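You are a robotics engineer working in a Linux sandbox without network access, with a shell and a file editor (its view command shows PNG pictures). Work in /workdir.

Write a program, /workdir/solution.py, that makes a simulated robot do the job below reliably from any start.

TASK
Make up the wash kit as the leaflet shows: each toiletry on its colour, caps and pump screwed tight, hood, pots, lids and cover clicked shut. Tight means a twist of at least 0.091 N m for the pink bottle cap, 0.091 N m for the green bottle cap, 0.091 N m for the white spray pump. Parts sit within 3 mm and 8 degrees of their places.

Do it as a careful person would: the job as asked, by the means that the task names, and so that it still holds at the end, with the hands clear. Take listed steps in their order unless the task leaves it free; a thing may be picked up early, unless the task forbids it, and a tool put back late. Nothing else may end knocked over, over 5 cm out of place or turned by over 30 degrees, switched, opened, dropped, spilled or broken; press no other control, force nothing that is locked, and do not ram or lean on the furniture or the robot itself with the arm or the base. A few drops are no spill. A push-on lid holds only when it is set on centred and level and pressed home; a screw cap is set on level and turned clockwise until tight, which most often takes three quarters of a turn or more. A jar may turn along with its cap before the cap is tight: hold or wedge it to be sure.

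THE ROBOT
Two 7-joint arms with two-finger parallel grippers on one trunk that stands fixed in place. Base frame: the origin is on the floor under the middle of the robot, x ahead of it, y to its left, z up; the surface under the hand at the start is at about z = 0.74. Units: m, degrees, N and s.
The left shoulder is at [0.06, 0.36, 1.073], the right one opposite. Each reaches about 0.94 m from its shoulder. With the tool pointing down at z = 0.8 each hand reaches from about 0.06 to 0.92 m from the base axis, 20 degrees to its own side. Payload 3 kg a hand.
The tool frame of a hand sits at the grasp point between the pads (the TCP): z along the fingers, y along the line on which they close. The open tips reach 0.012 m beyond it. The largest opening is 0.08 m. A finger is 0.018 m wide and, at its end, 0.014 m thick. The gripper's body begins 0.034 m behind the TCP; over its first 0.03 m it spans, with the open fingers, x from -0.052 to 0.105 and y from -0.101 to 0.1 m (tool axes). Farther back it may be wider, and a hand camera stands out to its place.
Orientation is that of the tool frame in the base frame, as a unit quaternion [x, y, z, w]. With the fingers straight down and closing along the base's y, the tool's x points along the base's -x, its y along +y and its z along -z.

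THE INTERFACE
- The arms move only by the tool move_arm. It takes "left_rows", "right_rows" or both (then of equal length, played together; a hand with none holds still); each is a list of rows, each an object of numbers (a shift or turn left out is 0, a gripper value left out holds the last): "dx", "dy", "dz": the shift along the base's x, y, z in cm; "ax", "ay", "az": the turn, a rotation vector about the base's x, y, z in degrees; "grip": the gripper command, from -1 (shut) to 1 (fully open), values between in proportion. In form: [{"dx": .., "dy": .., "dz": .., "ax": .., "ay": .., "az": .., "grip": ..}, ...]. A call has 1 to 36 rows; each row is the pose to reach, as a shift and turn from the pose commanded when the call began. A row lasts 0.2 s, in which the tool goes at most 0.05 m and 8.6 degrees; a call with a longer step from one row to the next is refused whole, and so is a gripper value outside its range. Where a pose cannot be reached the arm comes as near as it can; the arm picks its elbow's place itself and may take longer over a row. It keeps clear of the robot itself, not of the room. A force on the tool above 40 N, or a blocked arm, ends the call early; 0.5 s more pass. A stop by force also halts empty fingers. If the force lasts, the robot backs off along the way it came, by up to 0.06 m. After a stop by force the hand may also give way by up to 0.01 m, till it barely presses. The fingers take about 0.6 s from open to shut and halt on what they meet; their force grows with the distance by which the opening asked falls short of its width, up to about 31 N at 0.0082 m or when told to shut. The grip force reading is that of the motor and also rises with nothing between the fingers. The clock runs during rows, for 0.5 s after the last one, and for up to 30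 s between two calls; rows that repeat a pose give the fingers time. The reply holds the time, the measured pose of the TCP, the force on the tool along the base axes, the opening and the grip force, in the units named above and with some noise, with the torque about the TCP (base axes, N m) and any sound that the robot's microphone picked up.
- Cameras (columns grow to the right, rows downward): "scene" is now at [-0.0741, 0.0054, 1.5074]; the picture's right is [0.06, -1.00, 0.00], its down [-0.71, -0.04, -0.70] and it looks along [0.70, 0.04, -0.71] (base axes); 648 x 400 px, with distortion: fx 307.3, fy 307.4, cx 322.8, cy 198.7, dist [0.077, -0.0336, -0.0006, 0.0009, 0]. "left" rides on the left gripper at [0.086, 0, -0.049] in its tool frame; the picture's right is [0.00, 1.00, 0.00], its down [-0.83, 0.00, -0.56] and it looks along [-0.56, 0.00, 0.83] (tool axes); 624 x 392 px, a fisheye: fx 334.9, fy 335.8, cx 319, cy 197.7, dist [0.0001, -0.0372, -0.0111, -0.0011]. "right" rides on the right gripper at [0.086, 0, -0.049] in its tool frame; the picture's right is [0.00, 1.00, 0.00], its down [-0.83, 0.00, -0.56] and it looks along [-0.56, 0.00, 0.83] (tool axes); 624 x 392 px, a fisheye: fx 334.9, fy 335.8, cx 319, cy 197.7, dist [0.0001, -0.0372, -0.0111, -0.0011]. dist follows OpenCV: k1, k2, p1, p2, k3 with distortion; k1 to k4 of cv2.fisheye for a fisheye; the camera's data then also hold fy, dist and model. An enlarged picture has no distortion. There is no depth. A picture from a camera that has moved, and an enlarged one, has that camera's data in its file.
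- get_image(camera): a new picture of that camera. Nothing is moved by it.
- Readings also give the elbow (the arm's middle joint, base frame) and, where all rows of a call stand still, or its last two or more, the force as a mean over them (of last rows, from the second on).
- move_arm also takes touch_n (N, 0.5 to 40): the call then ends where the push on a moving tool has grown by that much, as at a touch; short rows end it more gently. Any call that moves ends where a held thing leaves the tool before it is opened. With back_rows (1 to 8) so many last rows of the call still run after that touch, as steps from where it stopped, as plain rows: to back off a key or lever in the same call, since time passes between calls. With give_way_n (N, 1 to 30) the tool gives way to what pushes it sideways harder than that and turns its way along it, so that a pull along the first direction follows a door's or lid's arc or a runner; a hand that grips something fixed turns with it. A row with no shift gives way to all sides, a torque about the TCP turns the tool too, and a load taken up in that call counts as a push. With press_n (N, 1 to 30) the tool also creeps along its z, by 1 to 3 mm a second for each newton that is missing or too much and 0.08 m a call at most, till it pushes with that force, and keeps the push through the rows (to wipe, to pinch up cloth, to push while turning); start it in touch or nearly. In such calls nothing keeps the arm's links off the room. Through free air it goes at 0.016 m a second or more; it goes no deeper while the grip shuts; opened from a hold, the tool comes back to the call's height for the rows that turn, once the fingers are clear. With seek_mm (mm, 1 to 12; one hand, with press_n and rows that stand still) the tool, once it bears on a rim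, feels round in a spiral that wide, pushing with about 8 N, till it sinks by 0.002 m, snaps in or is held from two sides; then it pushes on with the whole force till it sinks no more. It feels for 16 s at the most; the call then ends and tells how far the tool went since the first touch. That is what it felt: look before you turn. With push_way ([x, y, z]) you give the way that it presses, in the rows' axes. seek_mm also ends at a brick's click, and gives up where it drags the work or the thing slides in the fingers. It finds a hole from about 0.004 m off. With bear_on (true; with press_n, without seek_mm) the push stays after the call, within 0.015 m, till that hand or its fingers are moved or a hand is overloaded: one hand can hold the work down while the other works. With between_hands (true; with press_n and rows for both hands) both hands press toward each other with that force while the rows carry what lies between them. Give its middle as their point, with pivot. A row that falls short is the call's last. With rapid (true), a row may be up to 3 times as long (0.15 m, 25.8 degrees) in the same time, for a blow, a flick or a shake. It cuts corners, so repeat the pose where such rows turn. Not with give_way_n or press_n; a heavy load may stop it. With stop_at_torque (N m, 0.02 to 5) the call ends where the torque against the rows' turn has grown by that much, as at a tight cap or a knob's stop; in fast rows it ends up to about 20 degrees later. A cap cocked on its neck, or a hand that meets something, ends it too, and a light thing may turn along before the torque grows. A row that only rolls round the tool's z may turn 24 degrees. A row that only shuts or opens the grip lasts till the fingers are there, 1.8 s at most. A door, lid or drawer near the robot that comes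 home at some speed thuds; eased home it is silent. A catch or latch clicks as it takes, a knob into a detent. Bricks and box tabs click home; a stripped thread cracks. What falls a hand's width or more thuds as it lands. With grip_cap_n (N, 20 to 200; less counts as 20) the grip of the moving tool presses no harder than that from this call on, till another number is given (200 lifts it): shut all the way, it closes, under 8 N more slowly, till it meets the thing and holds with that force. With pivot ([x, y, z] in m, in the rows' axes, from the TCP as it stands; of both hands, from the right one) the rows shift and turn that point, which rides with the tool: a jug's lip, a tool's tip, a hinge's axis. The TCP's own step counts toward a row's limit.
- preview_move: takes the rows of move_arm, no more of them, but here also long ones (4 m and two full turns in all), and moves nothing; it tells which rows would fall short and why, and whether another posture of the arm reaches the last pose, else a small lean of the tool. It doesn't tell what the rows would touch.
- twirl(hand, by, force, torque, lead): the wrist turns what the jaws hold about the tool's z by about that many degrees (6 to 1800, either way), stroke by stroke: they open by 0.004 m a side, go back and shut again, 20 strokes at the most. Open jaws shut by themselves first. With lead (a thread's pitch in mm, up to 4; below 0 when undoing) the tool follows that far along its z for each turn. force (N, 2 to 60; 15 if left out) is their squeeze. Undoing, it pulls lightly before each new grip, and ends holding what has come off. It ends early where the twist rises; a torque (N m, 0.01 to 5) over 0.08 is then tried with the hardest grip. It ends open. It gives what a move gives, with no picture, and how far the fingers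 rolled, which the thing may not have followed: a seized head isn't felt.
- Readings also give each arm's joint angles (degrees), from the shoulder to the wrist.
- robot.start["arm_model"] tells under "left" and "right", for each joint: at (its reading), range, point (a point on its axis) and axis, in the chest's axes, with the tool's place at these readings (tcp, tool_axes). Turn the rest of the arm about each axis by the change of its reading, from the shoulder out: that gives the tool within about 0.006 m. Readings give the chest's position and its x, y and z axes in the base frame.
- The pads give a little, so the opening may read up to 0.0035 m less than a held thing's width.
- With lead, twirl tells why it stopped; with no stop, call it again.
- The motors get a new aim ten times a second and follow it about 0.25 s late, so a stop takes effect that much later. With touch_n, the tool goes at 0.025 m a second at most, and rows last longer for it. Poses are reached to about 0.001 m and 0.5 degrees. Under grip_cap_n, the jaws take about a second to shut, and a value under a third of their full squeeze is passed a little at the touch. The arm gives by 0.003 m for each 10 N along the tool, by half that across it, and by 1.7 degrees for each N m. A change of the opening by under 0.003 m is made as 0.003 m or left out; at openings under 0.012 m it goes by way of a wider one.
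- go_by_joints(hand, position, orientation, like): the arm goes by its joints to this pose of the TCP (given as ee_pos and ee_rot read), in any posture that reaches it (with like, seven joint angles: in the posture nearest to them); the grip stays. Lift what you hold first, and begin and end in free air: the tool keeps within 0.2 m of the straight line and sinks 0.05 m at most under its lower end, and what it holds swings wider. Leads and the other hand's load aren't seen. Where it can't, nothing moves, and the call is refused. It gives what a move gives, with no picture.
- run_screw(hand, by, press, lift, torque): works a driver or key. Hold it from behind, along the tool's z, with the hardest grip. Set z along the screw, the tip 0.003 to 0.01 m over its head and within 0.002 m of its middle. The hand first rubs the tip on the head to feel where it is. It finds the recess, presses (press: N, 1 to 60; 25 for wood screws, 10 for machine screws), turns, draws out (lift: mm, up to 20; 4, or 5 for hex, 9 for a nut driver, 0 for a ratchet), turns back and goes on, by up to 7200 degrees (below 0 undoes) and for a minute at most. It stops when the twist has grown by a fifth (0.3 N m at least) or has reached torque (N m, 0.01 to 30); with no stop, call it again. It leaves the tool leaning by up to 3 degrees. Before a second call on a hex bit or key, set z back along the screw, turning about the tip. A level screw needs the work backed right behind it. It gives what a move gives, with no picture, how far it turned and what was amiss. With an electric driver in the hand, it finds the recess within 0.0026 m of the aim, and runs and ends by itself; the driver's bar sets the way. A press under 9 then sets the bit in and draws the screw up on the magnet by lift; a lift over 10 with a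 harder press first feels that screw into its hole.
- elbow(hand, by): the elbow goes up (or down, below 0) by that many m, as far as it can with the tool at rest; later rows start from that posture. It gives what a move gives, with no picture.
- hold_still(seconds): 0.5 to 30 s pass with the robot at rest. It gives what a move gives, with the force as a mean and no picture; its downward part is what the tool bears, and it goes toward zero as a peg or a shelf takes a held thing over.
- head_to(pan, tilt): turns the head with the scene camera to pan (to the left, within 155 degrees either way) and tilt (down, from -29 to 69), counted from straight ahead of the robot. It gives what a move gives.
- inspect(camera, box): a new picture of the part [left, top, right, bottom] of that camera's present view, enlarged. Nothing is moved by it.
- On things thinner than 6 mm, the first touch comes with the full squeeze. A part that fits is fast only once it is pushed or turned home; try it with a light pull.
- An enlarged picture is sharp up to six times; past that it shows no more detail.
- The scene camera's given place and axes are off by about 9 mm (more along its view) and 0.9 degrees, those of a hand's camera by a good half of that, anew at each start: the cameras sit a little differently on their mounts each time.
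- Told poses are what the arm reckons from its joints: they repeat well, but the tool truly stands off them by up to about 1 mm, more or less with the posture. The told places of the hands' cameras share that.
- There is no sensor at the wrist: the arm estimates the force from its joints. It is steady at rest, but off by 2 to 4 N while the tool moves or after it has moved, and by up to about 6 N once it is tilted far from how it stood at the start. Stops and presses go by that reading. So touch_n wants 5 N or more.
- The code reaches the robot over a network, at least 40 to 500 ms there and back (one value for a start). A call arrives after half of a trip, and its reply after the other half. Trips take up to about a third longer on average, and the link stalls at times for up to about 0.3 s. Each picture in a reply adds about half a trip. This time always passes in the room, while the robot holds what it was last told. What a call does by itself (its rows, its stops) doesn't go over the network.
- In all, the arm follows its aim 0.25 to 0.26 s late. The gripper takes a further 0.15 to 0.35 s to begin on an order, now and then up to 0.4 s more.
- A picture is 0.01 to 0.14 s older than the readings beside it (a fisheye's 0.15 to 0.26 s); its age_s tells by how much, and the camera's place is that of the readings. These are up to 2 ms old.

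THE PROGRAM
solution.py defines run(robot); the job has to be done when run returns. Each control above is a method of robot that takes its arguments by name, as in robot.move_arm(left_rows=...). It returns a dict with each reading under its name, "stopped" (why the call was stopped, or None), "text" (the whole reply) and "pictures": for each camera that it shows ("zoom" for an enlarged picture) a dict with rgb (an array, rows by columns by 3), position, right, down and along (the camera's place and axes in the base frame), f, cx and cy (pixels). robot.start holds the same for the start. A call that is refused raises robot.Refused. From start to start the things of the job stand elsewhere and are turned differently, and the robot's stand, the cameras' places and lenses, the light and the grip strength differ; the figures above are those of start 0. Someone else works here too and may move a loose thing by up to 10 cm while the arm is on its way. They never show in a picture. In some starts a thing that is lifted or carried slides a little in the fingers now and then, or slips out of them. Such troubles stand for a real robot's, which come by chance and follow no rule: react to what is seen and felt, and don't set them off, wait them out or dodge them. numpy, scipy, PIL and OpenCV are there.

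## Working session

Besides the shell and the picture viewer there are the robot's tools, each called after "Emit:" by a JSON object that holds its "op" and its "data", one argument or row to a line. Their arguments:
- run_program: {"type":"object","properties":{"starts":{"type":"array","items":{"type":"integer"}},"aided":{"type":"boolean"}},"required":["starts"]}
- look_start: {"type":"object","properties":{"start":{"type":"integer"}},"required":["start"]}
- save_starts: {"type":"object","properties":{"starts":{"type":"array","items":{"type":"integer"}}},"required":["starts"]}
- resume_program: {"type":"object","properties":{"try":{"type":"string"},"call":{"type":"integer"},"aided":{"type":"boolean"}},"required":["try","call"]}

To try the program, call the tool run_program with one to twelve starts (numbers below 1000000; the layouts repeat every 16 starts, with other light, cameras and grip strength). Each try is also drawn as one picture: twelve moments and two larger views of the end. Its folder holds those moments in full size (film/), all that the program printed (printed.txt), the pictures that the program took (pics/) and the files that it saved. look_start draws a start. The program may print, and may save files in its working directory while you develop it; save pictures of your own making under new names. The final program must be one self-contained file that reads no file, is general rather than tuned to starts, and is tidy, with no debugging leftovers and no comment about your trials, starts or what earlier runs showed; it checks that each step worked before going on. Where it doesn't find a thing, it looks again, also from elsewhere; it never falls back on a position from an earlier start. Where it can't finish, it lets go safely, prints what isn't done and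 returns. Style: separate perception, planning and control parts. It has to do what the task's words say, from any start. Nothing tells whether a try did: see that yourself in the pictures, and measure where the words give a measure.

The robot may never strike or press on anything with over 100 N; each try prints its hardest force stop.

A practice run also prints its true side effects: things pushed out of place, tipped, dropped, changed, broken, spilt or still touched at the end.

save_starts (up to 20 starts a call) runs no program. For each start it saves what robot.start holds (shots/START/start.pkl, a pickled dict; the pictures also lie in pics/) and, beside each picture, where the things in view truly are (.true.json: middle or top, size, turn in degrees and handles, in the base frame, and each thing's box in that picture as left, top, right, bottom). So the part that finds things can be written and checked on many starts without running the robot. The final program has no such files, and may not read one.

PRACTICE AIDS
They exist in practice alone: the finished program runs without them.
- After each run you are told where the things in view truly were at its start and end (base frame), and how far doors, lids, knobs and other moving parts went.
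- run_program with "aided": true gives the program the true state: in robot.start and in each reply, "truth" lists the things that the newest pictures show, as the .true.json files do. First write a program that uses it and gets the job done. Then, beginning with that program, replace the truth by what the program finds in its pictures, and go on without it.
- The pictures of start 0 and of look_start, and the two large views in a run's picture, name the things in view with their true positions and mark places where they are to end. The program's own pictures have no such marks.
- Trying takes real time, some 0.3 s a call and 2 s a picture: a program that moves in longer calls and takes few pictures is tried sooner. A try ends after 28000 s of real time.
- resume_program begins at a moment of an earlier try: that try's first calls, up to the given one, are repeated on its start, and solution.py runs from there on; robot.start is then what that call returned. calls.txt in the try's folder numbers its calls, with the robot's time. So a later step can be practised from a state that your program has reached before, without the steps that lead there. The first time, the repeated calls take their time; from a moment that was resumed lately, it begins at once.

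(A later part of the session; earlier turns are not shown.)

```bash
cd /workdir; cat src/4_control.py | head -400
```

```text
# ======================================================================================
# Control
# ======================================================================================

DEAD_BAND = np.array([0.65, 0.65, 0.65, 0.3, 0.3, 0.3])
GIVE, DRIFT = 0.62, 0.11  # mm for each newton of downward push: upward, and away from the shoulder


@dataclass
class Grasp:
    """What a hand holds. taken, pose: the thing in the tool's frame, at first and now; source: where it stood."""
    name: str
    hold: Hold
    source: np.ndarray
    width: float
    taken: np.ndarray
    pose: np.ndarray
    first_look: np.ndarray = None


class Arm:
    """One arm with its gripper and camera. centre: where along the tool's y the fingers truly meet."""

    def __init__(self, robot, side):
        self.robot, self.side = robot, side
        self.reach = Reach(1 if side == "left" else -1)
        self.grasp, self.clicked = None, False
        self.read(robot.start)
        self.camera = Camera(robot.start["pictures"][side], self.pose)
        self.aim, self.table, self.centres = self.pose, NOMINAL_TABLE, []

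    @property
    def centre(self):
        return float(np.median(self.centres or [0]))

    def centred(self, grasp):
        return grasp @ upright(y=-self.centre)

    def read(self, reply):
        def value(name):
            return np.array(reply[f"{self.side}_{name}"], float)

        self.pose = make_pose(1000 * value("ee_pos"), Rotation.from_quat(value("ee_rot")).as_matrix())
        self.width, self.squeeze = 1000 * float(value("gripper_width")), float(value("gripper_force"))
        self.force, self.reply, self.stopped = value("wrist_force"), reply, reply["stopped"]
        self.clicked |= any(sound in reply["text"] for sound in ("click", "snap"))

    def reckon(self, aim):
        """Keeps track of the commanded pose, which the arm follows within a dead band."""
        gap = 0.9 * np.clip(np.r_[(aim - self.pose)[:3, 3], turn_between(self.pose, aim)], -DEAD_BAND, DEAD_BAND)
        self.aim = make_pose(self.pose[:3, 3] + gap[:3], twist(gap)[:3, :3] @ self.pose[:3, :3])

    def rows(self, poses):
        """Poses as shifts and turns from the commanded one. A turn counts on past half a circle."""
        rows, last = [], np.zeros(3)
        for pose in poses:
            turned = turn_between(self.aim, pose)
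            last = turned * (1 - 360 / np.linalg.norm(turned)) if np.linalg.norm(turned - last) > 180 else turned
            rows.append(dict(zip(("dx", "dy", "dz", "ax", "ay", "az"), map(float, (*(pose - self.aim)[:3, 3] / 10, *last)))))
        return rows

    def play(self, poses, opening=None, wait=0, **options):
        rows = self.rows(poses)
        if opening is not None:
            rows[wait]["grip"] = float(np.clip(opening / 40 - 1, -1, 1))
        self.read(self.robot.move_arm(**{f"{self.side}_rows": rows}, **options))
        self.reckon(poses[-1])
        if any("out of reach" in key for key in self.reply):
            raise Trouble(f"the {self.side} hand fell short")
        if self.grasp and opening is None and "left the tool" in str(self.stopped):
            raise Missing(self.grasp.name)

    def can_reach(self, *tools):
        """Asks the arm whether it can come down to poses, one after the other."""
        corners = [raised(tool, lift) for tool in tools for lift in (80, 0, 80)]
        poses = [pose for start, end in zip([self.aim] + corners, corners)
                 for pose in self.reach.between(start, end, np.linspace(0, 1, 2 + int(self.reach.sweep(start, end)[1] / 60))[1:])]
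        reply = self.robot.preview_move(**{f"{self.side}_rows": self.rows(poses)})
        return not any("fall short" in key for key in reply)

    def move(self, *corners, speed=200.0, opening=None):
        """Goes through poses in eased lines, in free air; a list of poses is a curve. The fingers move from the first pose on."""
        poses, wait, start = [], None, self.aim
        for corner in corners:
            line = [start] + (corner if isinstance(corner, list) else [corner])
            poses, start = poses + self.reach.paced(line, speed) + line[-1:] * bool(self.grasp), line[-1]
            wait = len(poses) if wait is None else wait
        poses.append(start)
        for first in range(0, len(poses), 36):
            self.play(poses[first:first + 36], opening if first <= wait < first + 36 else None, wait - first)
            if self.stopped:
                raise Trouble(f"the {self.side} hand was stopped: {self.stopped}")

    def settle(self, pose, within=0.35, aside=3.0):
        """Comes up to a pose afresh until the dead band leaves the tool close to it."""
        for attempt in range(5):
            if offset(self.pose, pose) < within:
                break
            self.play([upright(*aside * turn("z", 45 + 90 * attempt)[:2, 0], 3) @ pose, pose, pose])

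    def feel(self, *corners, speed=12.0, force=6.0):
        """Goes slowly through poses, or until it touches. Tells whether it touched."""
        poses = []
        for start, end in zip((self.aim,) + corners, corners):
            count = int(np.clip(np.ceil(distance(start, end) / speed * 5), 2, 36 // len(corners)))
            poses += self.reach.between(start, end, np.linspace(0, 1, count + 1)[1:])
        self.play(poses, touch_n=force)
        return bool(self.stopped)

    def grip(self, opening):
        self.play([self.aim], opening)

    def bear(self, poses, force, **options):
        """Goes through poses, whatever their height, while it pushes down."""
        inward = -DRIFT * force * turn("z", self.reach.bearing(self.pose[:3, 3]))[:2, 0]
        poses = [upright(*inward, self.aim[2, 3] - pose[2, 3]) @ pose for pose in poses]
        self.play(poses, press_n=force, push_way=[0, 0, -1], **options)
        if not self.stopped:
            self.aim = raised(poses[-1], self.pose[2, 3] - GIVE * self.force[2] - poses[-1][2, 3])

    def ease(self, pose):
        """Takes the push off again."""
        self.bear([pose] * 6, 4)
        self.play([raised(pose, self.pose[2, 3] - pose[2, 3])])

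    def look(self, points):
        """An enlarged picture that holds the points."""
        reply = self.robot.inspect(camera=self.side, box=self.camera.box_round(self.pose, points))
        return View(reply["pictures"]["zoom"], self.camera)

    def in_view(self):
        """Points on what the hand itself brings into its camera's view."""
        held = [apply(self.grasp.pose, SHAPES[self.grasp.name].points)] if self.grasp else []
        return apply(self.pose, np.vstack([finger_points(self.width)] + held))


class Crew:
    """The two arms, which take turns over the table."""

    def __init__(self, robot, world):
        self.arms = self.left, self.right = Arm(robot, "left"), Arm(robot, "right")
        self.world, self.busy = world, self.left

    def obstacles(self, arm, *without):
        return Obstacles(self.world.cloud(*without), arm.table)

    def use(self, arm):
        """Makes way for an arm by parking the other."""
        if self.busy is not arm:
            self.park(self.busy)
        self.busy = arm
        return arm

    def arm_for(self, y):
        return self.use(self.left if y > 0 else self.right)

    def park(self, arm):
        rest = make_pose((470, 420 * arm.reach.sign, 1000), DOWN)
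        if distance(arm.aim, rest) > 5:
            self.fly(arm, rest)

    def travel(self, arm, goal, opening=None, doubt=0.0):
        """Moves a hand round all that is known. doubt: how much lower than it seems its load may hang."""
        if arm.grasp:
            load = apply(upright(z=doubt) @ arm.grasp.pose, SHAPES[arm.grasp.name].points)
            arm.move(*plan_carry(arm.reach, self.obstacles(arm, arm.grasp.name), arm.aim, goal, arm.width, load), speed=120)
        else:
            arm.move(*plan_way(arm.reach, self.obstacles(arm), arm.aim, goal, max(arm.width, opening or 0)), opening=opening)

    def fly(self, arm, goal):
        """Moves to a high pose, above all that may stand on the table."""
        height = max(arm.aim[2, 3], goal[2, 3])
        arm.move(raised(arm.aim, height - arm.aim[2, 3]), raised(goal, height - goal[2, 3]), goal)


SEARCH_ORDER = ("cover", "pink bottle", "green bottle", "blue bottle", "rack", "stand", "tube", "orange pot", "purple pot",
                "pot lid", "soap holder", "soap lid", "soap", "pink cap", "green cap", "hood")
OVERVIEWS = ((950, 280, 0, 38), (810, 290, 0, 30), (640, 370, 0, 25), (620, 130, 0, 25), (730, 0, -20, 34))  # x, y, heading, slant
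FURTHER_VIEWS = ((760, 110, -70, 25), (590, 130, 70, 20), (600, 420, -70, 20), (780, 400, 50, 28))
CALIBRATION = ((70, 40, 260, 0), (20, 48, 290, 0), (0, 34, 340, 130), (0, 34, 340, -130),  # swing, slant, span, aside
               (-40, 25, 240, 0), (-85, 42, 270, 0), (-130, 25, 250, 0), (-175, 10, 260, 0))
SURE = 0.55
GRIPPED, SLIDING, STILL = (1, 1, 0.25, 0.1, 0.5, 0.3), (0.15, 0.3, 4, 0.2, 2, 0.5), (0.02,) * 6


def surroundings(points, margin):
    """The corners of an upright prism that holds the points with a margin."""
    low, high = points.min(axis=0), points.max(axis=0)
    around = np.vstack([points[:, :2] + margin * way for way in BEARINGS.T[::15]])
    around = cv2.convexHull(around.astype(np.float32))[:, 0]
    return np.vstack([np.c_[around, np.full(len(around), z)] for z in (low[2], high[2] + margin / 2)])


class Lookout:
    """Takes the hands' cameras to where they see things, and keeps the world up to date."""

    def __init__(self, crew):
        self.crew, self.world = crew, crew.world

    def overview(self, arm, x, y, heading, slant, half_width=150):
        patch = rectangle(arm.table + 20, 150, half_width, (x, y))
        self.crew.fly(arm, plan_look(arm.reach, Obstacles(np.zeros((0, 3)), arm.table + 115), patch, heading, slant, 380))
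        return arm.look(patch)

    def calibration_views(self, arm, case):
        high = Obstacles(np.zeros((0, 3)), arm.table + 115)
        corners, views = apply(case, CASE.corners), []
        for swing, slant, span, aside in CALIBRATION:
            heading = arm.reach.bearing(case[:3, 3]) + swing * arm.reach.sign
            self.crew.fly(arm, plan_look(arm.reach, high, corners + aside * attitude(heading)[:, 1], heading, slant, span))
            views.append(arm.look(surroundings(corners, 18)))
        return views

    def calibrate(self, arm, views, slack):
        """Calibrates an arm's camera on views of the case. Gives the case's pose if the views agree on it."""
        for first in (True, False):
            sightings = [(view, detect_case(view, arm.table, 15 if first else 1)) for view in views]
            sightings = [(view, s) for view, s in sightings if s and s.support > 0.75]
            if len(sightings) < 5:
                return None
            case, error = calibrate(arm.camera, sightings, arm.table, slack)
            note("calibrated", arm.side, len(sightings), case, error, max(offset(s.pose, case) for _, s in sightings), arm.camera.mount_error[:3, 3], arm.camera.focus)
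            if max(offset(s.pose, case) for _, s in sightings) > (40 if first else 4):
                return None
            arm.table = case[2, 3]
        return case

    def first_views(self, arm):
        """Views of an arm's half of the table and, after them, views all round the case that calibrate its camera."""
        sign = self.crew.use(arm).reach.sign
        for spots in (OVERVIEWS, OVERVIEWS + FURTHER_VIEWS, FURTHER_VIEWS + OVERVIEWS):
            wide = [self.overview(arm, x, y * sign, heading * sign, slant) for x, y, heading, slant in spots]
            seen = next(filter(None, (detect_case(view, arm.table, 15) for view in wide[::-1])), None)
            close = self.calibration_views(arm, seen.pose) if seen else []
            case = self.calibrate(arm, wide + close, 3)
            if case is not None:
                self.world.put("case", case)
                return wide, close
            arm.camera.mount_error, arm.camera.focus, arm.table = np.eye(4), 1.0, NOMINAL_TABLE
        raise Trouble("the case is not seen well enough")

    def on_table(self, views, name, level):
        """The ways in which views may show a part standing on the table: (sighting, poses, bases)."""
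        shape, clutter, taken = SHAPES[name], self.world.cloud("cover", name), self.world.footprints(name).values()
        places = [pose for pose in candidates(views, shape, level) if all(floor_gap(footprint(shape, pose), other) > -3 for other in taken)]
        return [(s, {name: righted(s.pose)}, {name: None}) for s in (confirm(views, shape, pose, clutter) for pose in places[:6])]

    def on_board(self, views, board, level, name):
        """The ways in which views may show a board with the parts that are still on it, and with the one named."""
        known = self.world.poses.get(board)
        slots = {part: slot for part, slot in BOARDS[board].items() if self.world.bases.get(part, board) == board or part == name}
        clutter, options = self.world.cloud("cover", board, *slots), []
        for pose in board_candidates(views, slots, level, [] if known is None else [yaw_of(known)]):
            if known is None or abs(wrap(yaw_of(pose) - yaw_of(known))) < 90 and offset(pose, known) < 130:
                sightings = {part: confirm(views, SHAPES[part], pose @ slot, clutter) for part, slot in slots.items()}
                supports = [sighting.support for sighting in sightings.values()]
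                options.append((Sighting(pose, (np.mean(supports) + min(supports)) / 2),
                                {board: pose, **{part: righted(s.pose) for part, s in sightings.items()}}, dict.fromkeys(slots, board)))
        return options

    def after_fall(self, views, name, level):
        """The ways in which views may show a part that has fallen, maybe onto its own seat."""
        world, shape, options = self.world, SHAPES[name], []
        guesses = [raised(world.seat(name), FITTINGS[name].rest), world.poses[name]]
        for sighting in detect_fallen(views, shape, level, world.cloud("cover", name), guesses):
            pose, base = world.place_of(name, sighting.pose, level)
            if base == FITTINGS[name].base or not world.is_taken(apply(pose, shape.middle), name):
                options.append((sighting, {name: pose}, {name: base}))
        return options

    def adopt(self, options, name, least=0.6):
        """Notes the best of the ways in which a thing may show, if it is borne out, and gives its sighting."""
        options = [option for option in options if option[0].support > least]
        for option in sorted(options, key=lambda option: -option[0].merit)[:4]:
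            note("    option", option[0].support, option[0].merit, option[0].pose, tilt_of(option[0].pose), option[2].get(name))
        if options:
            sighting, poses, bases = max(options, key=lambda option: option[0].merit)
            note("  identified", name, poses.get(name), sighting.support, bases.get(name), name=name, pose=poses.get(name) @ upright(z=SHAPES[name].height / 2))
            self.world.poses |= poses
            self.world.bases |= bases
            return sighting

    def identify(self, views, name, level):
        """Looks in views for a board, or for a part: first where such a part stands, then wherever it may have fallen."""
        board = next((board for board in BOARDS if name in (board, *BOARDS[board])), None)
        options = self.on_board(views, board, level, name) if board else []
        if name in FITTINGS and SHAPES[name] is not PUMP:
            options += self.on_table(views, name, level)
        if name in FITTINGS and name in self.world.poses and len(views) > 1:
            options += self.after_fall(views, name, level)
        return self.adopt(options, name)

    def examine(self, arm, name):
        """Looks closely from three sides how a part lies, and gives its sighting if it is there."""
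        world, shape = self.world, SHAPES[name]
        views = [self.view_of(arm, [name], swing) for swing in (-55, 0, 55)]
        for view in views:
            note("  examine", name, view=view)
        options = self.after_fall(views, name, arm.table)
        if world.bases[name] in BOARDS or world.is_packed(name):
            kept = fit_shape(views, shape, world.standing(name, arm.table), standing(shape, 2), 3, world.cloud("cover", name))
            note("  kept", name, kept.support, kept.pose, tilt_of(kept.pose))
            if world.is_seat(name, kept.pose) if world.is_packed(name) else tilt_of(kept.pose) < 8:
                options.append((kept, {name: righted(kept.pose, shape.middle[2])}, {}))
        return self.adopt(options, name, SURE)

    def identify_case(self, view, level):
        sighting = detect_case(view, level, filled=[colour for colour, name in IN_CELLS.items() if self.world.is_packed(name)])
        if sighting and sighting.support > 0.5:
            self.world.put("case", sighting.pose)
            return True

    def survey(self):
        """Finds all things, and calibrates each camera on the case and on a touch of the table."""
        wide, close = {}, {}
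        for arm in self.crew.arms[::-1]:
            wide[arm], close[arm] = self.first_views(arm)
        views, level = sum(wide.values(), []), np.mean([arm.table for arm in self.crew.arms])
        self.world.scenery = leaflet_points(views, level)
        for name in [name for name in SEARCH_ORDER if not self.identify(views, name, level)]:
            self.search(name)
        for arm in self.crew.arms:
            self.touch_table(self.crew.use(arm))
            self.calibrate(arm, wide[arm] + close[arm], 0)

    def touch_table(self, arm):
        """Feels the table's height at a bare spot. If the fingers meet something else there, it looks what has been moved."""
        for _ in range(3):
            spots = free_spots(arm.reach, SOAP, upright(640, 100 * arm.reach.sign, arm.table), self.world.footprints().values())
            tools = (tool for spot in spots for tool in plan_push(arm.reach, self.crew.obstacles(arm), spot[:3, 3] + (0, 0, 5), 0))
            tool = next(tools, None)
            if tool is None:
                return
            self.crew.travel(self.crew.use(arm), raised(tool, 115), 0)
            if not arm.feel(tool, speed=25, force=8) or arm.pose[2, 3] - tool[2, 3] < 3:
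                arm.feel(raised(tool, -11), speed=8)
            level = apply(arm.pose, [(x, 0, TIP) for x in (-FINGER_HALF, FINGER_HALF)])[:, 2].min()
            note("touched", arm.side, level, arm.table, tool)
            if abs(level - arm.table) < 4:
                arm.table = level
                return
            self.look_over(arm, tool, tool)

    def search(self, name):
        """Looks for a thing round where it was last seen, then all over the table from several sides."""
        last = self.world.poses.get(name)
        spots = [] if last is None else [(*last[:2, 3], heading, 22) for heading in (0, 70, -70)]
        for sign in (1, -1) if last is None or last[1, 3] > 0 else (-1, 1):
            spots += [(x, y * sign, heading * sign, slant) for x, y, heading, slant in FURTHER_VIEWS + OVERVIEWS]
        views = []
        for x, y, heading, slant in spots:
            arm = self.crew.arm_for(y or 1)
            views = [view for view in views[-2:] if view.camera is arm.camera] + [self.overview(arm, x, y, heading, slant)]
            note("  search", name, view=views[-1])
            if self.identify_case(views[-1], arm.table) if name == "case" else self.identify(views, name, arm.table):
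                if last is None or name not in FITTINGS or self.examine(self.crew.arm_for(self.world.poses[name][1, 3]), name):
                    return
        raise Trouble(f"the {name} is nowhere to be seen")

    def look_over(self, arm, start, end):
        """Makes sure that nothing near a way has been moved, and finds whatever has."""
        world, view = self.world, self.overview(arm, *(start + end)[:2, 3] / 2, 0, 12, offset(start, end) / 2 + 110)
        hand, moved = arm.in_view(), []
        note("  look over", view=view)
        for name in world.free_standing():
            shape, pose, clutter = SHAPES[name], world.poses[name], np.vstack([world.cloud("cover", name), hand])
            if showing([view], shape, pose, clutter, 0.9):
                note("    still", name, confirm([view], shape, pose, clutter).support)
                if confirm([view], shape, pose, clutter).support < 0.5:
                    note("  MOVED", name)
                    moved.append(name)
        for name in moved:
            self.search(name)

    def view_of(self, arm, names, swing=0.0, slant=CAMERA_SLANT):
        """A close view of things, in which the first is hidden least."""
        corners = [apply(self.world.poses[name], SHAPES[name].corners) for name in names]
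        whole = np.vstack(corners)
        span = max(150, 1.1 * np.linalg.norm(np.ptp(whole, axis=0)))
        in_case = names[0] == "case" or self.world.is_packed(names[0])
        heading = swing + (yaw_of(self.world.poses["case"]) + 90 if in_case else arm.reach.bearing(whole.mean(axis=0)))
        screens = self.crew.obstacles(arm, "case", *self.world.stack(names[0]))
        self.crew.travel(arm, plan_look(arm.reach, self.crew.obstacles(arm), whole, heading, slant, span, screens, corners[0]))
        return arm.look(surroundings(whole, 14))

    def sight(self, arm, view, name, shift=10.0, span=5.0):
        """Fits a thing near its known pose, and notes the pose if the picture bears it out."""
        shape, guess = SHAPES[name], self.world.standing(name, arm.table)
        hidden_by = [self.world.cloud("cover", *[name] * (name != "case"), *[arm.grasp.name] if arm.grasp else []), arm.in_view()]
        sighting = fit_shape([view], shape, guess, standing(shape, shift), span, np.vstack(hidden_by))
        if offset(sighting.pose, guess) > span / 2:
            sighting = fit_shape([view], shape, righted(sighting.pose, shape.middle[2]), standing(shape, shift), span, np.vstack(hidden_by))
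        note("  saw", name, sighting.pose, sighting.support, "moved", (sighting.pose - guess)[:3, 3], wrap(yaw_of(sighting.pose) - yaw_of(guess)),
             view=view, sighting=sighting, name=name, pose=sighting.pose)
        if sighting.support > SURE:
            self.world.put(name, righted(sighting.pose, shape.middle[2]))
        return sighting

    def measure(self, arm, *names):
        """Finds the exact poses of things that stand together, from close by."""
```

```bash
cd /workdir; sed -n 400,800p src/4_control.py
```

```text
        """Finds the exact poses of things that stand together, from close by."""
        if self.world.has_fallen(names[0]):
            if not self.examine(arm, names[0]):
                raise Missing(names[0])
            return self.view_of(arm, names)
        for swing in (0, 60, -60):
            view = self.view_of(arm, names, swing)
            lost = [name for name in names[::-1] if self.sight(arm, view, name).support <= SURE]
            if not lost:
                return view
        raise Missing(lost[0])

    def lie_of(self, arm, name):
        """How a lid lies that has been let go above its seat."""
        for swing in (0, 60, -60):
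            view = self.view_of(arm, [name], swing, 15)
            clutter = np.vstack([self.world.cloud("cover", *self.world.stack(name)), arm.in_view()])
            sighting = Sighting(raised(self.world.seat(name), 5), 0)
            for span in (7, 3):
                sighting = fit_shape([view], SHAPES[name], sighting.pose, (5, 5, 5, 3, 3, 8), span, clutter)
            note("  lies", name, sighting.support, inverse(self.world.seat(name)) @ sighting.pose, tilt_of(sighting.pose), view=view, sighting=sighting)
            if sighting.support > SURE:
                return sighting.pose
        raise Missing(name)

    def read_label(self, arm, name, view):
        """Finds which way a bottle faces, from more sides if need be."""
        for swing in (-100, 100, 180, None):
            pose = self.world.poses[name]
            yaw = label_yaw(view, pose, np.vstack([self.world.cloud(*self.world.stack(name)), arm.in_view()]))
            note("  label", name, yaw, name=name, pose=None if yaw is None else upright(*pose[:3, 3], yaw))
            if yaw is not None:
                return self.world.put(name, upright(*pose[:3, 3], yaw))
            if swing is not None:
                view = self.view_of(arm, [name], swing)

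    def glance(self, arm, name, about=None):
        """Makes sure, from where the hand is, that a thing has not been moved."""
        if self.world.has_fallen(name):
            return
        points = apply(self.world.poses[name], SHAPES[name].corners) if about is None else rectangle(about[2], 45, 45, about)
        sighting = self.sight(arm, arm.look(surroundings(points, 10)), name, 0.7, 3)
        if sighting.edges and sighting.support < (0.3 if arm.grasp else SURE):
            raise Missing(name)

    def watch_hold(self, arm):
        """Looks at what the hand holds: how it sits when it has just been taken, and later whether it has slid."""
        grasp, shape = arm.grasp, SHAPES[arm.grasp.name]
        view = arm.look(surroundings(apply(arm.pose @ grasp.taken, shape.corners), 10))
        tool = view.told @ inverse(arm.camera.told_mount)
        fingers, pads = apply(tool, finger_points(max(arm.width, 12))), upright(*apply(tool, (0, 0, TIP / 2)), heading_of(tool))
        if grasp.first_look is None:
            clutter = np.vstack([fingers, self.world.cloud(grasp.name, "cover")])
            sighting = fit_shape([view], shape, tool @ grasp.taken, GRIPPED, 3, clutter, pads)
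            note("  in hand", grasp.name, sighting.support, *change_in_hand(shape, grasp.taken, inverse(tool) @ sighting.pose), view=view, sighting=sighting)
            if sighting.support > SURE:
                grasp.taken = grasp.pose = inverse(tool) @ sighting.pose
                arm.centres.append(apply(grasp.taken, shape.middle)[1])
            grasp.first_look = inverse(tool) @ fit_shape([view], shape, tool @ grasp.taken, SLIDING, 2, fingers, pads).pose
            note(arm=arm, held=grasp.name, first=True)
            return
        still, slid = (fit_shape([view], shape, tool @ grasp.first_look, sigma, span, fingers, pads) for sigma, span in ((STILL, 0.5), (SLIDING, 7)))
        shift, tip = change_in_hand(shape, grasp.first_look, inverse(tool) @ slid.pose)
        note(arm=arm, held=grasp.name)
        note("  carried", grasp.name, still.support, slid.support, shift, tip, view=view, sighting=slid)
        if slid.support > max(0.45, still.support + 0.15) and np.linalg.norm(shift) > 1.5 and shape not in DIVIDERS:
            note("  SLID")
            grasp.pose = inverse(tool) @ slid.pose @ inverse(grasp.first_look) @ grasp.taken


def change_in_hand(shape, before, after):
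    """How far the middle of a thing has shifted, and how it has turned."""
    return apply(after, shape.middle) - apply(before, shape.middle), turn_between(before, after)


STROKE, SCREW_TWIST, THREAD, TURN_PER_MM, ASKEW = 240, 0.2, 5.5, 130, 3.0
PUSHES = (8, 14, 19, 23, 27, 30)
NUDGES = ((0, 0), (0, 0), (1.2, 0), (-1.2, 0), (0, 1.2), (0, -1.2))


class Handler:
    """Takes, carries, fits and fastens things."""

    def __init__(self, crew, lookout):
        self.crew, self.lookout, self.world = crew, lookout, crew.world

    def transfers(self, arm, name, goal, holds, symmetry, along=(), most=1):
        obstacles = self.crew.obstacles(arm, *self.world.stack(name), *along)
        return plan_transfers(arm.reach, obstacles, self.world.poses[name], goal, symmetry, holds, most)

    def agreed(self, arm, name, goal, holds, symmetry, along):
        """The best transfer that the arm itself agrees to, if there is one."""
        for cost, way in self.transfers(arm, name, goal, holds, symmetry, along, 6):
            take, put = (pose @ upright(yaw=spin) @ way.grasp for pose, spin in zip((self.world.poses[name], goal), way.spins))
            if arm.can_reach(take, put):
                note("  plan", name, arm.side, cost, "take", angles_of(take), "put", angles_of(put), "at", way.grasp[:3, 3], "drop", way.hold.drop)
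                return way

    def unhindered(self, name, ends, plan):
        """What a plan comes to. Where there is none, it finds the fewest loose parts without which there would be."""
        way = plan([])
        if way:
            return way
        gaps = {part: min(offset(self.world.poses[part], end) for end in ends) for part in self.world.loose() if part != name}
        parts = sorted((part for part in gaps if gaps[part] < 260), key=gaps.get)
        if not plan(parts):
            raise Blocked(name)
        for part in parts[::-1]:
            if plan([other for other in parts if other != part]):
                parts.remove(part)
        raise Blocked(name, parts, [end[:2, 3] @ BEARINGS + HAND_ROOM for end in ends])

    def choose(self, arm, name, goal, holds, symmetry, along=()):
        return self.unhindered(name, (self.world.poses[name], goal), lambda parts: self.agreed(arm, name, goal, holds, symmetry, [*along, *parts]))

    def take(self, arm, name, way, mark=None):
        """Comes down on a thing and closes the fingers on it. mark: what shows where it is, if not itself."""
        def source():
            return self.world.poses[name] @ upright(yaw=way.spins[0])

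        self.crew.travel(arm, raised(source() @ arm.centred(way.grasp), 25), way.hold.width + way.hold.play)
        self.lookout.glance(arm, mark or name)
        arm.move(raised(source() @ arm.centred(way.grasp), 12), speed=100)
        self.close_on(arm, name, way, source())

    def close_on(self, arm, name, way, source):
        """Feels the last of the way to a thing, closes the fingers, and notes how it sits in them."""
        hold, grasp = way.hold, arm.centred(way.grasp)
        tool = source @ grasp
        if arm.feel(tool, speed=25, force=8) and arm.feel(tool, force=8) and distance(arm.pose, tool) > 2.5:
            note("  met", (arm.pose - tool)[:3, 3], arm=arm)
            raise Trouble(f"the fingers met something beside the {name}")
        error = apply(inverse(tool), arm.pose[:3, 3])
        arm.grip(hold.width - hold.squeeze)
        note("  took", name, "error", error, arm.squeeze, arm=arm)
        if not hold.width - 3.5 < arm.width < hold.width + 2.5 or arm.squeeze < 4:
            arm.grip(hold.width + hold.play)
            raise Trouble(f"the fingers did not close on the {name}")
        in_hand = upright(-error[0], 0, -error[2]) @ inverse(grasp)
        arm.grasp = Grasp(name, hold, source, arm.width, in_hand, in_hand)

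    def let_go(self, arm):
        hold, arm.grasp = arm.grasp.hold, None
        arm.grip(max(hold.width + hold.release, arm.width + 4))

    def nearest_arms(self, name):
        return sorted(self.crew.arms, key=lambda arm: -arm.reach.sign * self.world.poses[name][1, 3])

    def turning(self, name, without):
        """A way to turn a fallen part towards upright, or else to lay it where that can be done: (arm, transfer, goal)."""
        world, shape, pose = self.world, SHAPES[name], self.world.poses[name]
        for direct, arm in itertools.product((True, False), self.nearest_arms(name)):
            obstacles = self.crew.obstacles(arm, name, *without)
            spots = free_spots(arm.reach, shape, world.standing(name, arm.table), world.footprints(name).values(), 5)
            seats = [world.seat(name)] if shape is PUMP else spots
            for way, goal in (plan_righting(arm.reach, obstacles, shape, pose, seats) if direct
                              else plan_laying(arm.reach, obstacles, shape, pose, spots, seats)):
                if self.crew.use(arm).can_reach(pose @ way.grasp, raised(goal, way.hold.drop) @ way.grasp):
                    note("  righting" if direct else "  laying", name, arm.side, "take", angles_of(pose @ way.grasp), "put", angles_of(goal @ way.grasp), "tilts", tilt_of(pose), tilt_of(goal), way.grasp[:3, 3], goal, way.hold.drop)
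                    return arm, way, goal

    def turn_over(self, name):
        """Brings a fallen part a step nearer to standing. The pump cannot stand, so it goes into its bottle."""
        if SHAPES[name] is PUMP:
            self.lookout.measure(self.crew.busy, FITTINGS[name].base)
        arm, way, goal = self.unhindered(name, [self.world.poses[name]], lambda parts: self.turning(name, parts))
        entry, rest = (FITTINGS[name].entry, FITTINGS[name].rest) if SHAPES[name] is PUMP and tilt_of(goal) < 1 else (0, 2)
        self.take(self.crew.use(arm), name, way)
        self.carry(arm, goal, entry + way.hold.drop)
        self.lower(arm, goal, max(entry, way.hold.drop), rest, way.hold.drop)
        self.let_go(arm)
        self.world.poses[name] = goal

    def passing(self, name, without):
        """A way to pass a divider that lies flat from hand to hand and to stand it up: (giver, pinch, meeting, taker, transfer, goal)."""
        shape, pose, use = SHAPES[name], self.world.poses[name], self.crew.use
        for giver, taker in itertools.permutations(self.nearest_arms(name)):
            obstacles = self.crew.obstacles(taker, name, *without)
            spots = free_spots(taker.reach, shape, upright(*MEETING[:2], taker.table, 90), self.world.footprints(name, *without).values())
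            for pinch, meeting, way in plan_handover(giver.reach, taker.reach, obstacles, shape, pose):
                goal = next(setting_down(taker.reach, obstacles, spots, way, meeting @ way.grasp), None)
                if (goal is not None and use(giver).can_reach(pose @ pinch.grasp, meeting @ pinch.grasp)
                        and use(taker).can_reach(meeting @ way.grasp, goal @ way.grasp)):
                    note("  passing", giver.side, "pinch", angles_of(pose @ pinch.grasp), angles_of(meeting @ pinch.grasp), pinch.grasp[:3, 3],
                         "taker", angles_of(meeting @ way.grasp), way.grasp[:3, 3], goal)
                    return giver, pinch, meeting, taker, way, goal

    def hand_over(self, name):
        """Picks up a divider that lies flat by its edges, takes it by its faces with the other hand, and stands it on the table."""
        giver, pinch, meeting, taker, way, goal = self.unhindered(name, [self.world.poses[name]], lambda parts: self.passing(name, parts))
        self.take(self.crew.use(giver), name, pinch)
        self.crew.travel(giver, meeting @ inverse(giver.grasp.pose))
        held = giver.pose @ giver.grasp.pose
        far, near = (held @ upright(z=back) @ taker.centred(way.grasp) for back in (200, 20))
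        try:
            self.crew.fly(taker, far)
            taker.move(far, near, speed=60, opening=way.hold.width + way.hold.play + 6)
            self.close_on(taker, name, way, held)
            self.let_go(giver)
            taker.grasp.source, self.crew.busy = goal, taker
        finally:
            empty = giver if self.crew.busy is taker else taker
            empty.move(empty.aim @ upright(z=-150), speed=60)
            self.crew.park(empty)
        self.put_back(taker)

    def draw_clear(self, name):
        """Draws a part that the fingers cannot get round out into the open."""
        world, pose = self.world, self.world.poses[name]
        for arm in self.nearest_arms(name):
            for start, end in plan_drawing(arm.reach, self.crew.obstacles(arm, name), SHAPES[name], pose, world.footprints(name).values()):
                if self.crew.use(arm).can_reach(start, end):
                    self.crew.travel(arm, raised(start, 18), 0)
                    arm.feel(raised(start, -12), force=5)
                    depth = arm.pose[2, 3] - start[2, 3] - 2.5
                    note("  drawing", name, angles_of(start), (end - start)[:2, 3], depth, arm=arm)
                    arm.move(raised(start, depth), raised(end, depth), speed=25)
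                    note("  drawn", arm=arm)
                    arm.move(raised(end, 10), speed=25)
                    world.poses[name], world.bases[name] = end @ inverse(start) @ pose, FALLEN
                    return
        raise Trouble(f"there is no way to get at the {name}")

    def drag(self, arm, name, goal, holds, along=()):
        """Slides a thing over the table."""
        self.take(arm, name, self.choose(arm, name, goal, holds, 360, along))
        tool = goal @ inverse(arm.grasp.pose)
        arm.move(raised(tool, arm.aim[2, 3] - tool[2, 3]), speed=50)
        self.let_go(arm)

    def shift(self, arm, name, step, spin):
        """Lifts a packed stack by one of its parts, just off the floor, and sets it down moved and turned by so much."""
        def goal():
            return upright(*step) @ self.world.poses[name] @ upright(yaw=spin)

        holds = [replace(hold, turns=hold.turns if SHAPES[name].period else ANY_TURN) for hold in HOLDS[SHAPES[name]]]
        self.take(arm, name, self.choose(arm, name, goal(), holds, 360))
        tool = goal() @ inverse(arm.grasp.pose)
        arm.move(raised(arm.aim, 2), raised(tool, 2), speed=60)
        arm.settle(raised(tool, 2), 0.45, 0)
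        arm.feel(raised(tool, -0.5))
        note("  shifted", (arm.pose - tool)[:3, 3], arm=arm)
        self.world.put(name, goal())
        self.let_go(arm)

    def carry(self, arm, goal, entry):
        """Brings what has just been taken over a pose."""
        self.lookout.watch_hold(arm)
        self.crew.travel(arm, raised(goal, entry + 20) @ inverse(arm.grasp.pose))
        self.lookout.watch_hold(arm)

    def lower(self, arm, goal, entry, rest=0.0, drop=0.0):
        """Lowers what is held to a pose. Where it lands on an edge, it tries again a little to each side."""
        arm.clicked = False
        for nudge in NUDGES:
            aimed = upright(*nudge) @ goal
            tool = aimed @ inverse(arm.grasp.pose)
            path = [pose @ inverse(arm.grasp.pose) for pose in way_in(SHAPES[arm.grasp.name], aimed, entry)]
            arm.move(path[0], speed=80)
            arm.settle(path[0])
            note("  over", (arm.pose - path[0])[:3, 3], turn_between(path[0], arm.pose))
            arm.feel(*path[1:], raised(tool, drop or -3))
            note("  lowered", (arm.pose - tool)[:3, 3], turn_between(tool, arm.pose), arm=arm)
            if arm.pose[2, 3] - tool[2, 3] > max(rest, drop) + 1.5:
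                arm.feel(raised(tool, drop)) if drop else arm.bear([tool] * 6, 9)
                note("  urged", (arm.pose - tool)[:3, 3], arm=arm)
            if arm.pose[2, 3] - tool[2, 3] < max(rest, drop) + 2:
                return tool
            arm.move(raised(arm.pose, 4), speed=40)
        raise Trouble(f"the {arm.grasp.name} does not go in")

    def push(self, arm, tool, forces):
        """Pushes down ever harder, until something clicks."""
        for force in forces:
            if not arm.clicked:
                arm.bear([tool] * 6, force)
                note("  pressed", force, (arm.pose - tool)[:3, 3], arm=arm)
        arm.ease(tool)

    def rub(self, arm, start, end, radius):
        """Draws a lid that lies askew along under a light push, and then round in a spiral, so that it drops into place."""
        arm.bear([start] * 2 + arm.reach.between(start, end, np.linspace(0, 1, 8)), 5)
        if arm.pose[2, 3] - end[2, 3] > 1:
            circles = [radius * min(1, 3 * s, 6 - 6 * s) * turn("z", 900 * s)[:2, 0] for s in np.linspace(0, 1, 34)]
            arm.bear([upright(*shift) @ end for shift in circles] + [end] * 2, 5)
        note("  rubbed", (arm.pose - end)[:3, 3], arm=arm)

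    def press_home(self, arm, name, lying, opening, forces):
        """Presses on the top of a part with the fingertips. Tells whether it clicked."""
        seat, top, arm.clicked = self.world.seat(name), upright(z=SHAPES[name].height), False
        askew = wrap(yaw_of(lying) - yaw_of(seat), SHAPES[name].period) if SHAPES[name].period else 0
        start = upright(*(lying @ top)[:3, 3], yaw_of(seat) + askew)
        for tool in plan_push(arm.reach, self.crew.obstacles(arm, *self.world.stack(name)), (seat @ top)[:3, 3], opening):
            if arm.can_reach(tool):
                note("  push", angles_of(tool))
                home = arm.centred(tool)
                tool = start @ inverse(seat @ top) @ home
                self.crew.travel(arm, raised(tool, 18), opening)
                arm.feel(raised(tool, home[2, 3] - tool[2, 3] - 2))
                note("  touched", (arm.pose - home)[:3, 3], arm=arm)
                for radius in (0, 2.5, 4):
                    if radius:
                        self.rub(arm, tool, home, radius)
                        tool = home
                    if arm.pose[2, 3] - home[2, 3] < ASKEW:
                        self.push(arm, tool, forces)
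                    if arm.clicked or arm.pose[2, 3] - home[2, 3] < (0.5 if forces is PUSHES else 1.5):
                        return arm.clicked
                arm.ease(tool)
                raise Trouble(f"the {name} does not go home")
        raise Trouble(f"there is no way to press the {name}")

    def screw(self, arm, goal, turned=0.0):
        """Turns what is held clockwise under a push that keeps the bottle still, until the twist rises twice running."""
        height = inverse(arm.grasp.taken)[2, 3]
        axis = apply(arm.grasp.taken, (0, 0, height))

        def tool(heading):
            return make_pose(goal[:3, 3] + (0, 0, height), attitude(heading)) @ upright(*-axis)

        middle = arm.reach.bearing(goal[:3, 3]) - 45 * arm.reach.sign
        heading, stops = arm.reach.unwound(arm.pose)[0], 0
        straight = arm.grasp.pose is arm.grasp.taken
        while stops < (2 if turned > 620 else 4) and turned < 1200:
            if heading < middle - STROKE / 2 + 30 or not straight:
                arm.ease(tool(heading) if straight else arm.pose)
                arm.grip(arm.grasp.hold.width + 9)
                level = raised(tool(heading), max(0, THREAD - turned / TURN_PER_MM))
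                arm.move(level)
                heading, straight = middle + STROKE / 2, True
                arm.move(raised(tool(heading), level[2, 3] - tool(heading)[2, 3]))
                arm.grip(0)
            push = 20 if turned < 900 else 30
            arm.bear([tool(heading)] * 4, push)
            arm.bear([tool(h) for h in np.arange(heading - 7, middle - STROKE / 2, -7)], push, stop_at_torque=SCREW_TWIST)
            advance = heading - arm.reach.unwound(arm.pose)[0]
            stops = bool(arm.stopped) * (1 + stops * (advance < 25))
            heading, turned = heading - advance, turned + advance
            note("  turned", turned, stops, (arm.pose - tool(heading))[:3, 3], arm=arm)
        above = arm.pose[2, 3] - tool(heading)[2, 3]
        arm.ease(tool(heading))
        if above > 2.5:
            raise Trouble(f"the {arm.grasp.name} does not screw down")

    def put_back(self, arm):
        """Returns what the hand holds to where it was taken from, unless it is in the kit already."""
        if self.world.is_packed(arm.grasp.name):
            arm.ease(arm.pose)
            return self.let_go(arm)
        tool = arm.grasp.source @ inverse(arm.grasp.pose)
        if offset(arm.pose, tool) > 8:
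            over = raised(tool, 80 if SHAPES[arm.grasp.name] is PUMP else 35)
            self.crew.travel(arm, over, doubt=30)
            arm.settle(over)
        arm.feel(raised(tool, -2), speed=20)
        if SHAPES[arm.grasp.name] in DIVIDERS:
            arm.bear([tool] * 6, 10)
            arm.ease(tool)
        if self.world.has_fallen(arm.grasp.name):
            self.world.poses[arm.grasp.name] = arm.grasp.source
        self.let_go(arm)
```

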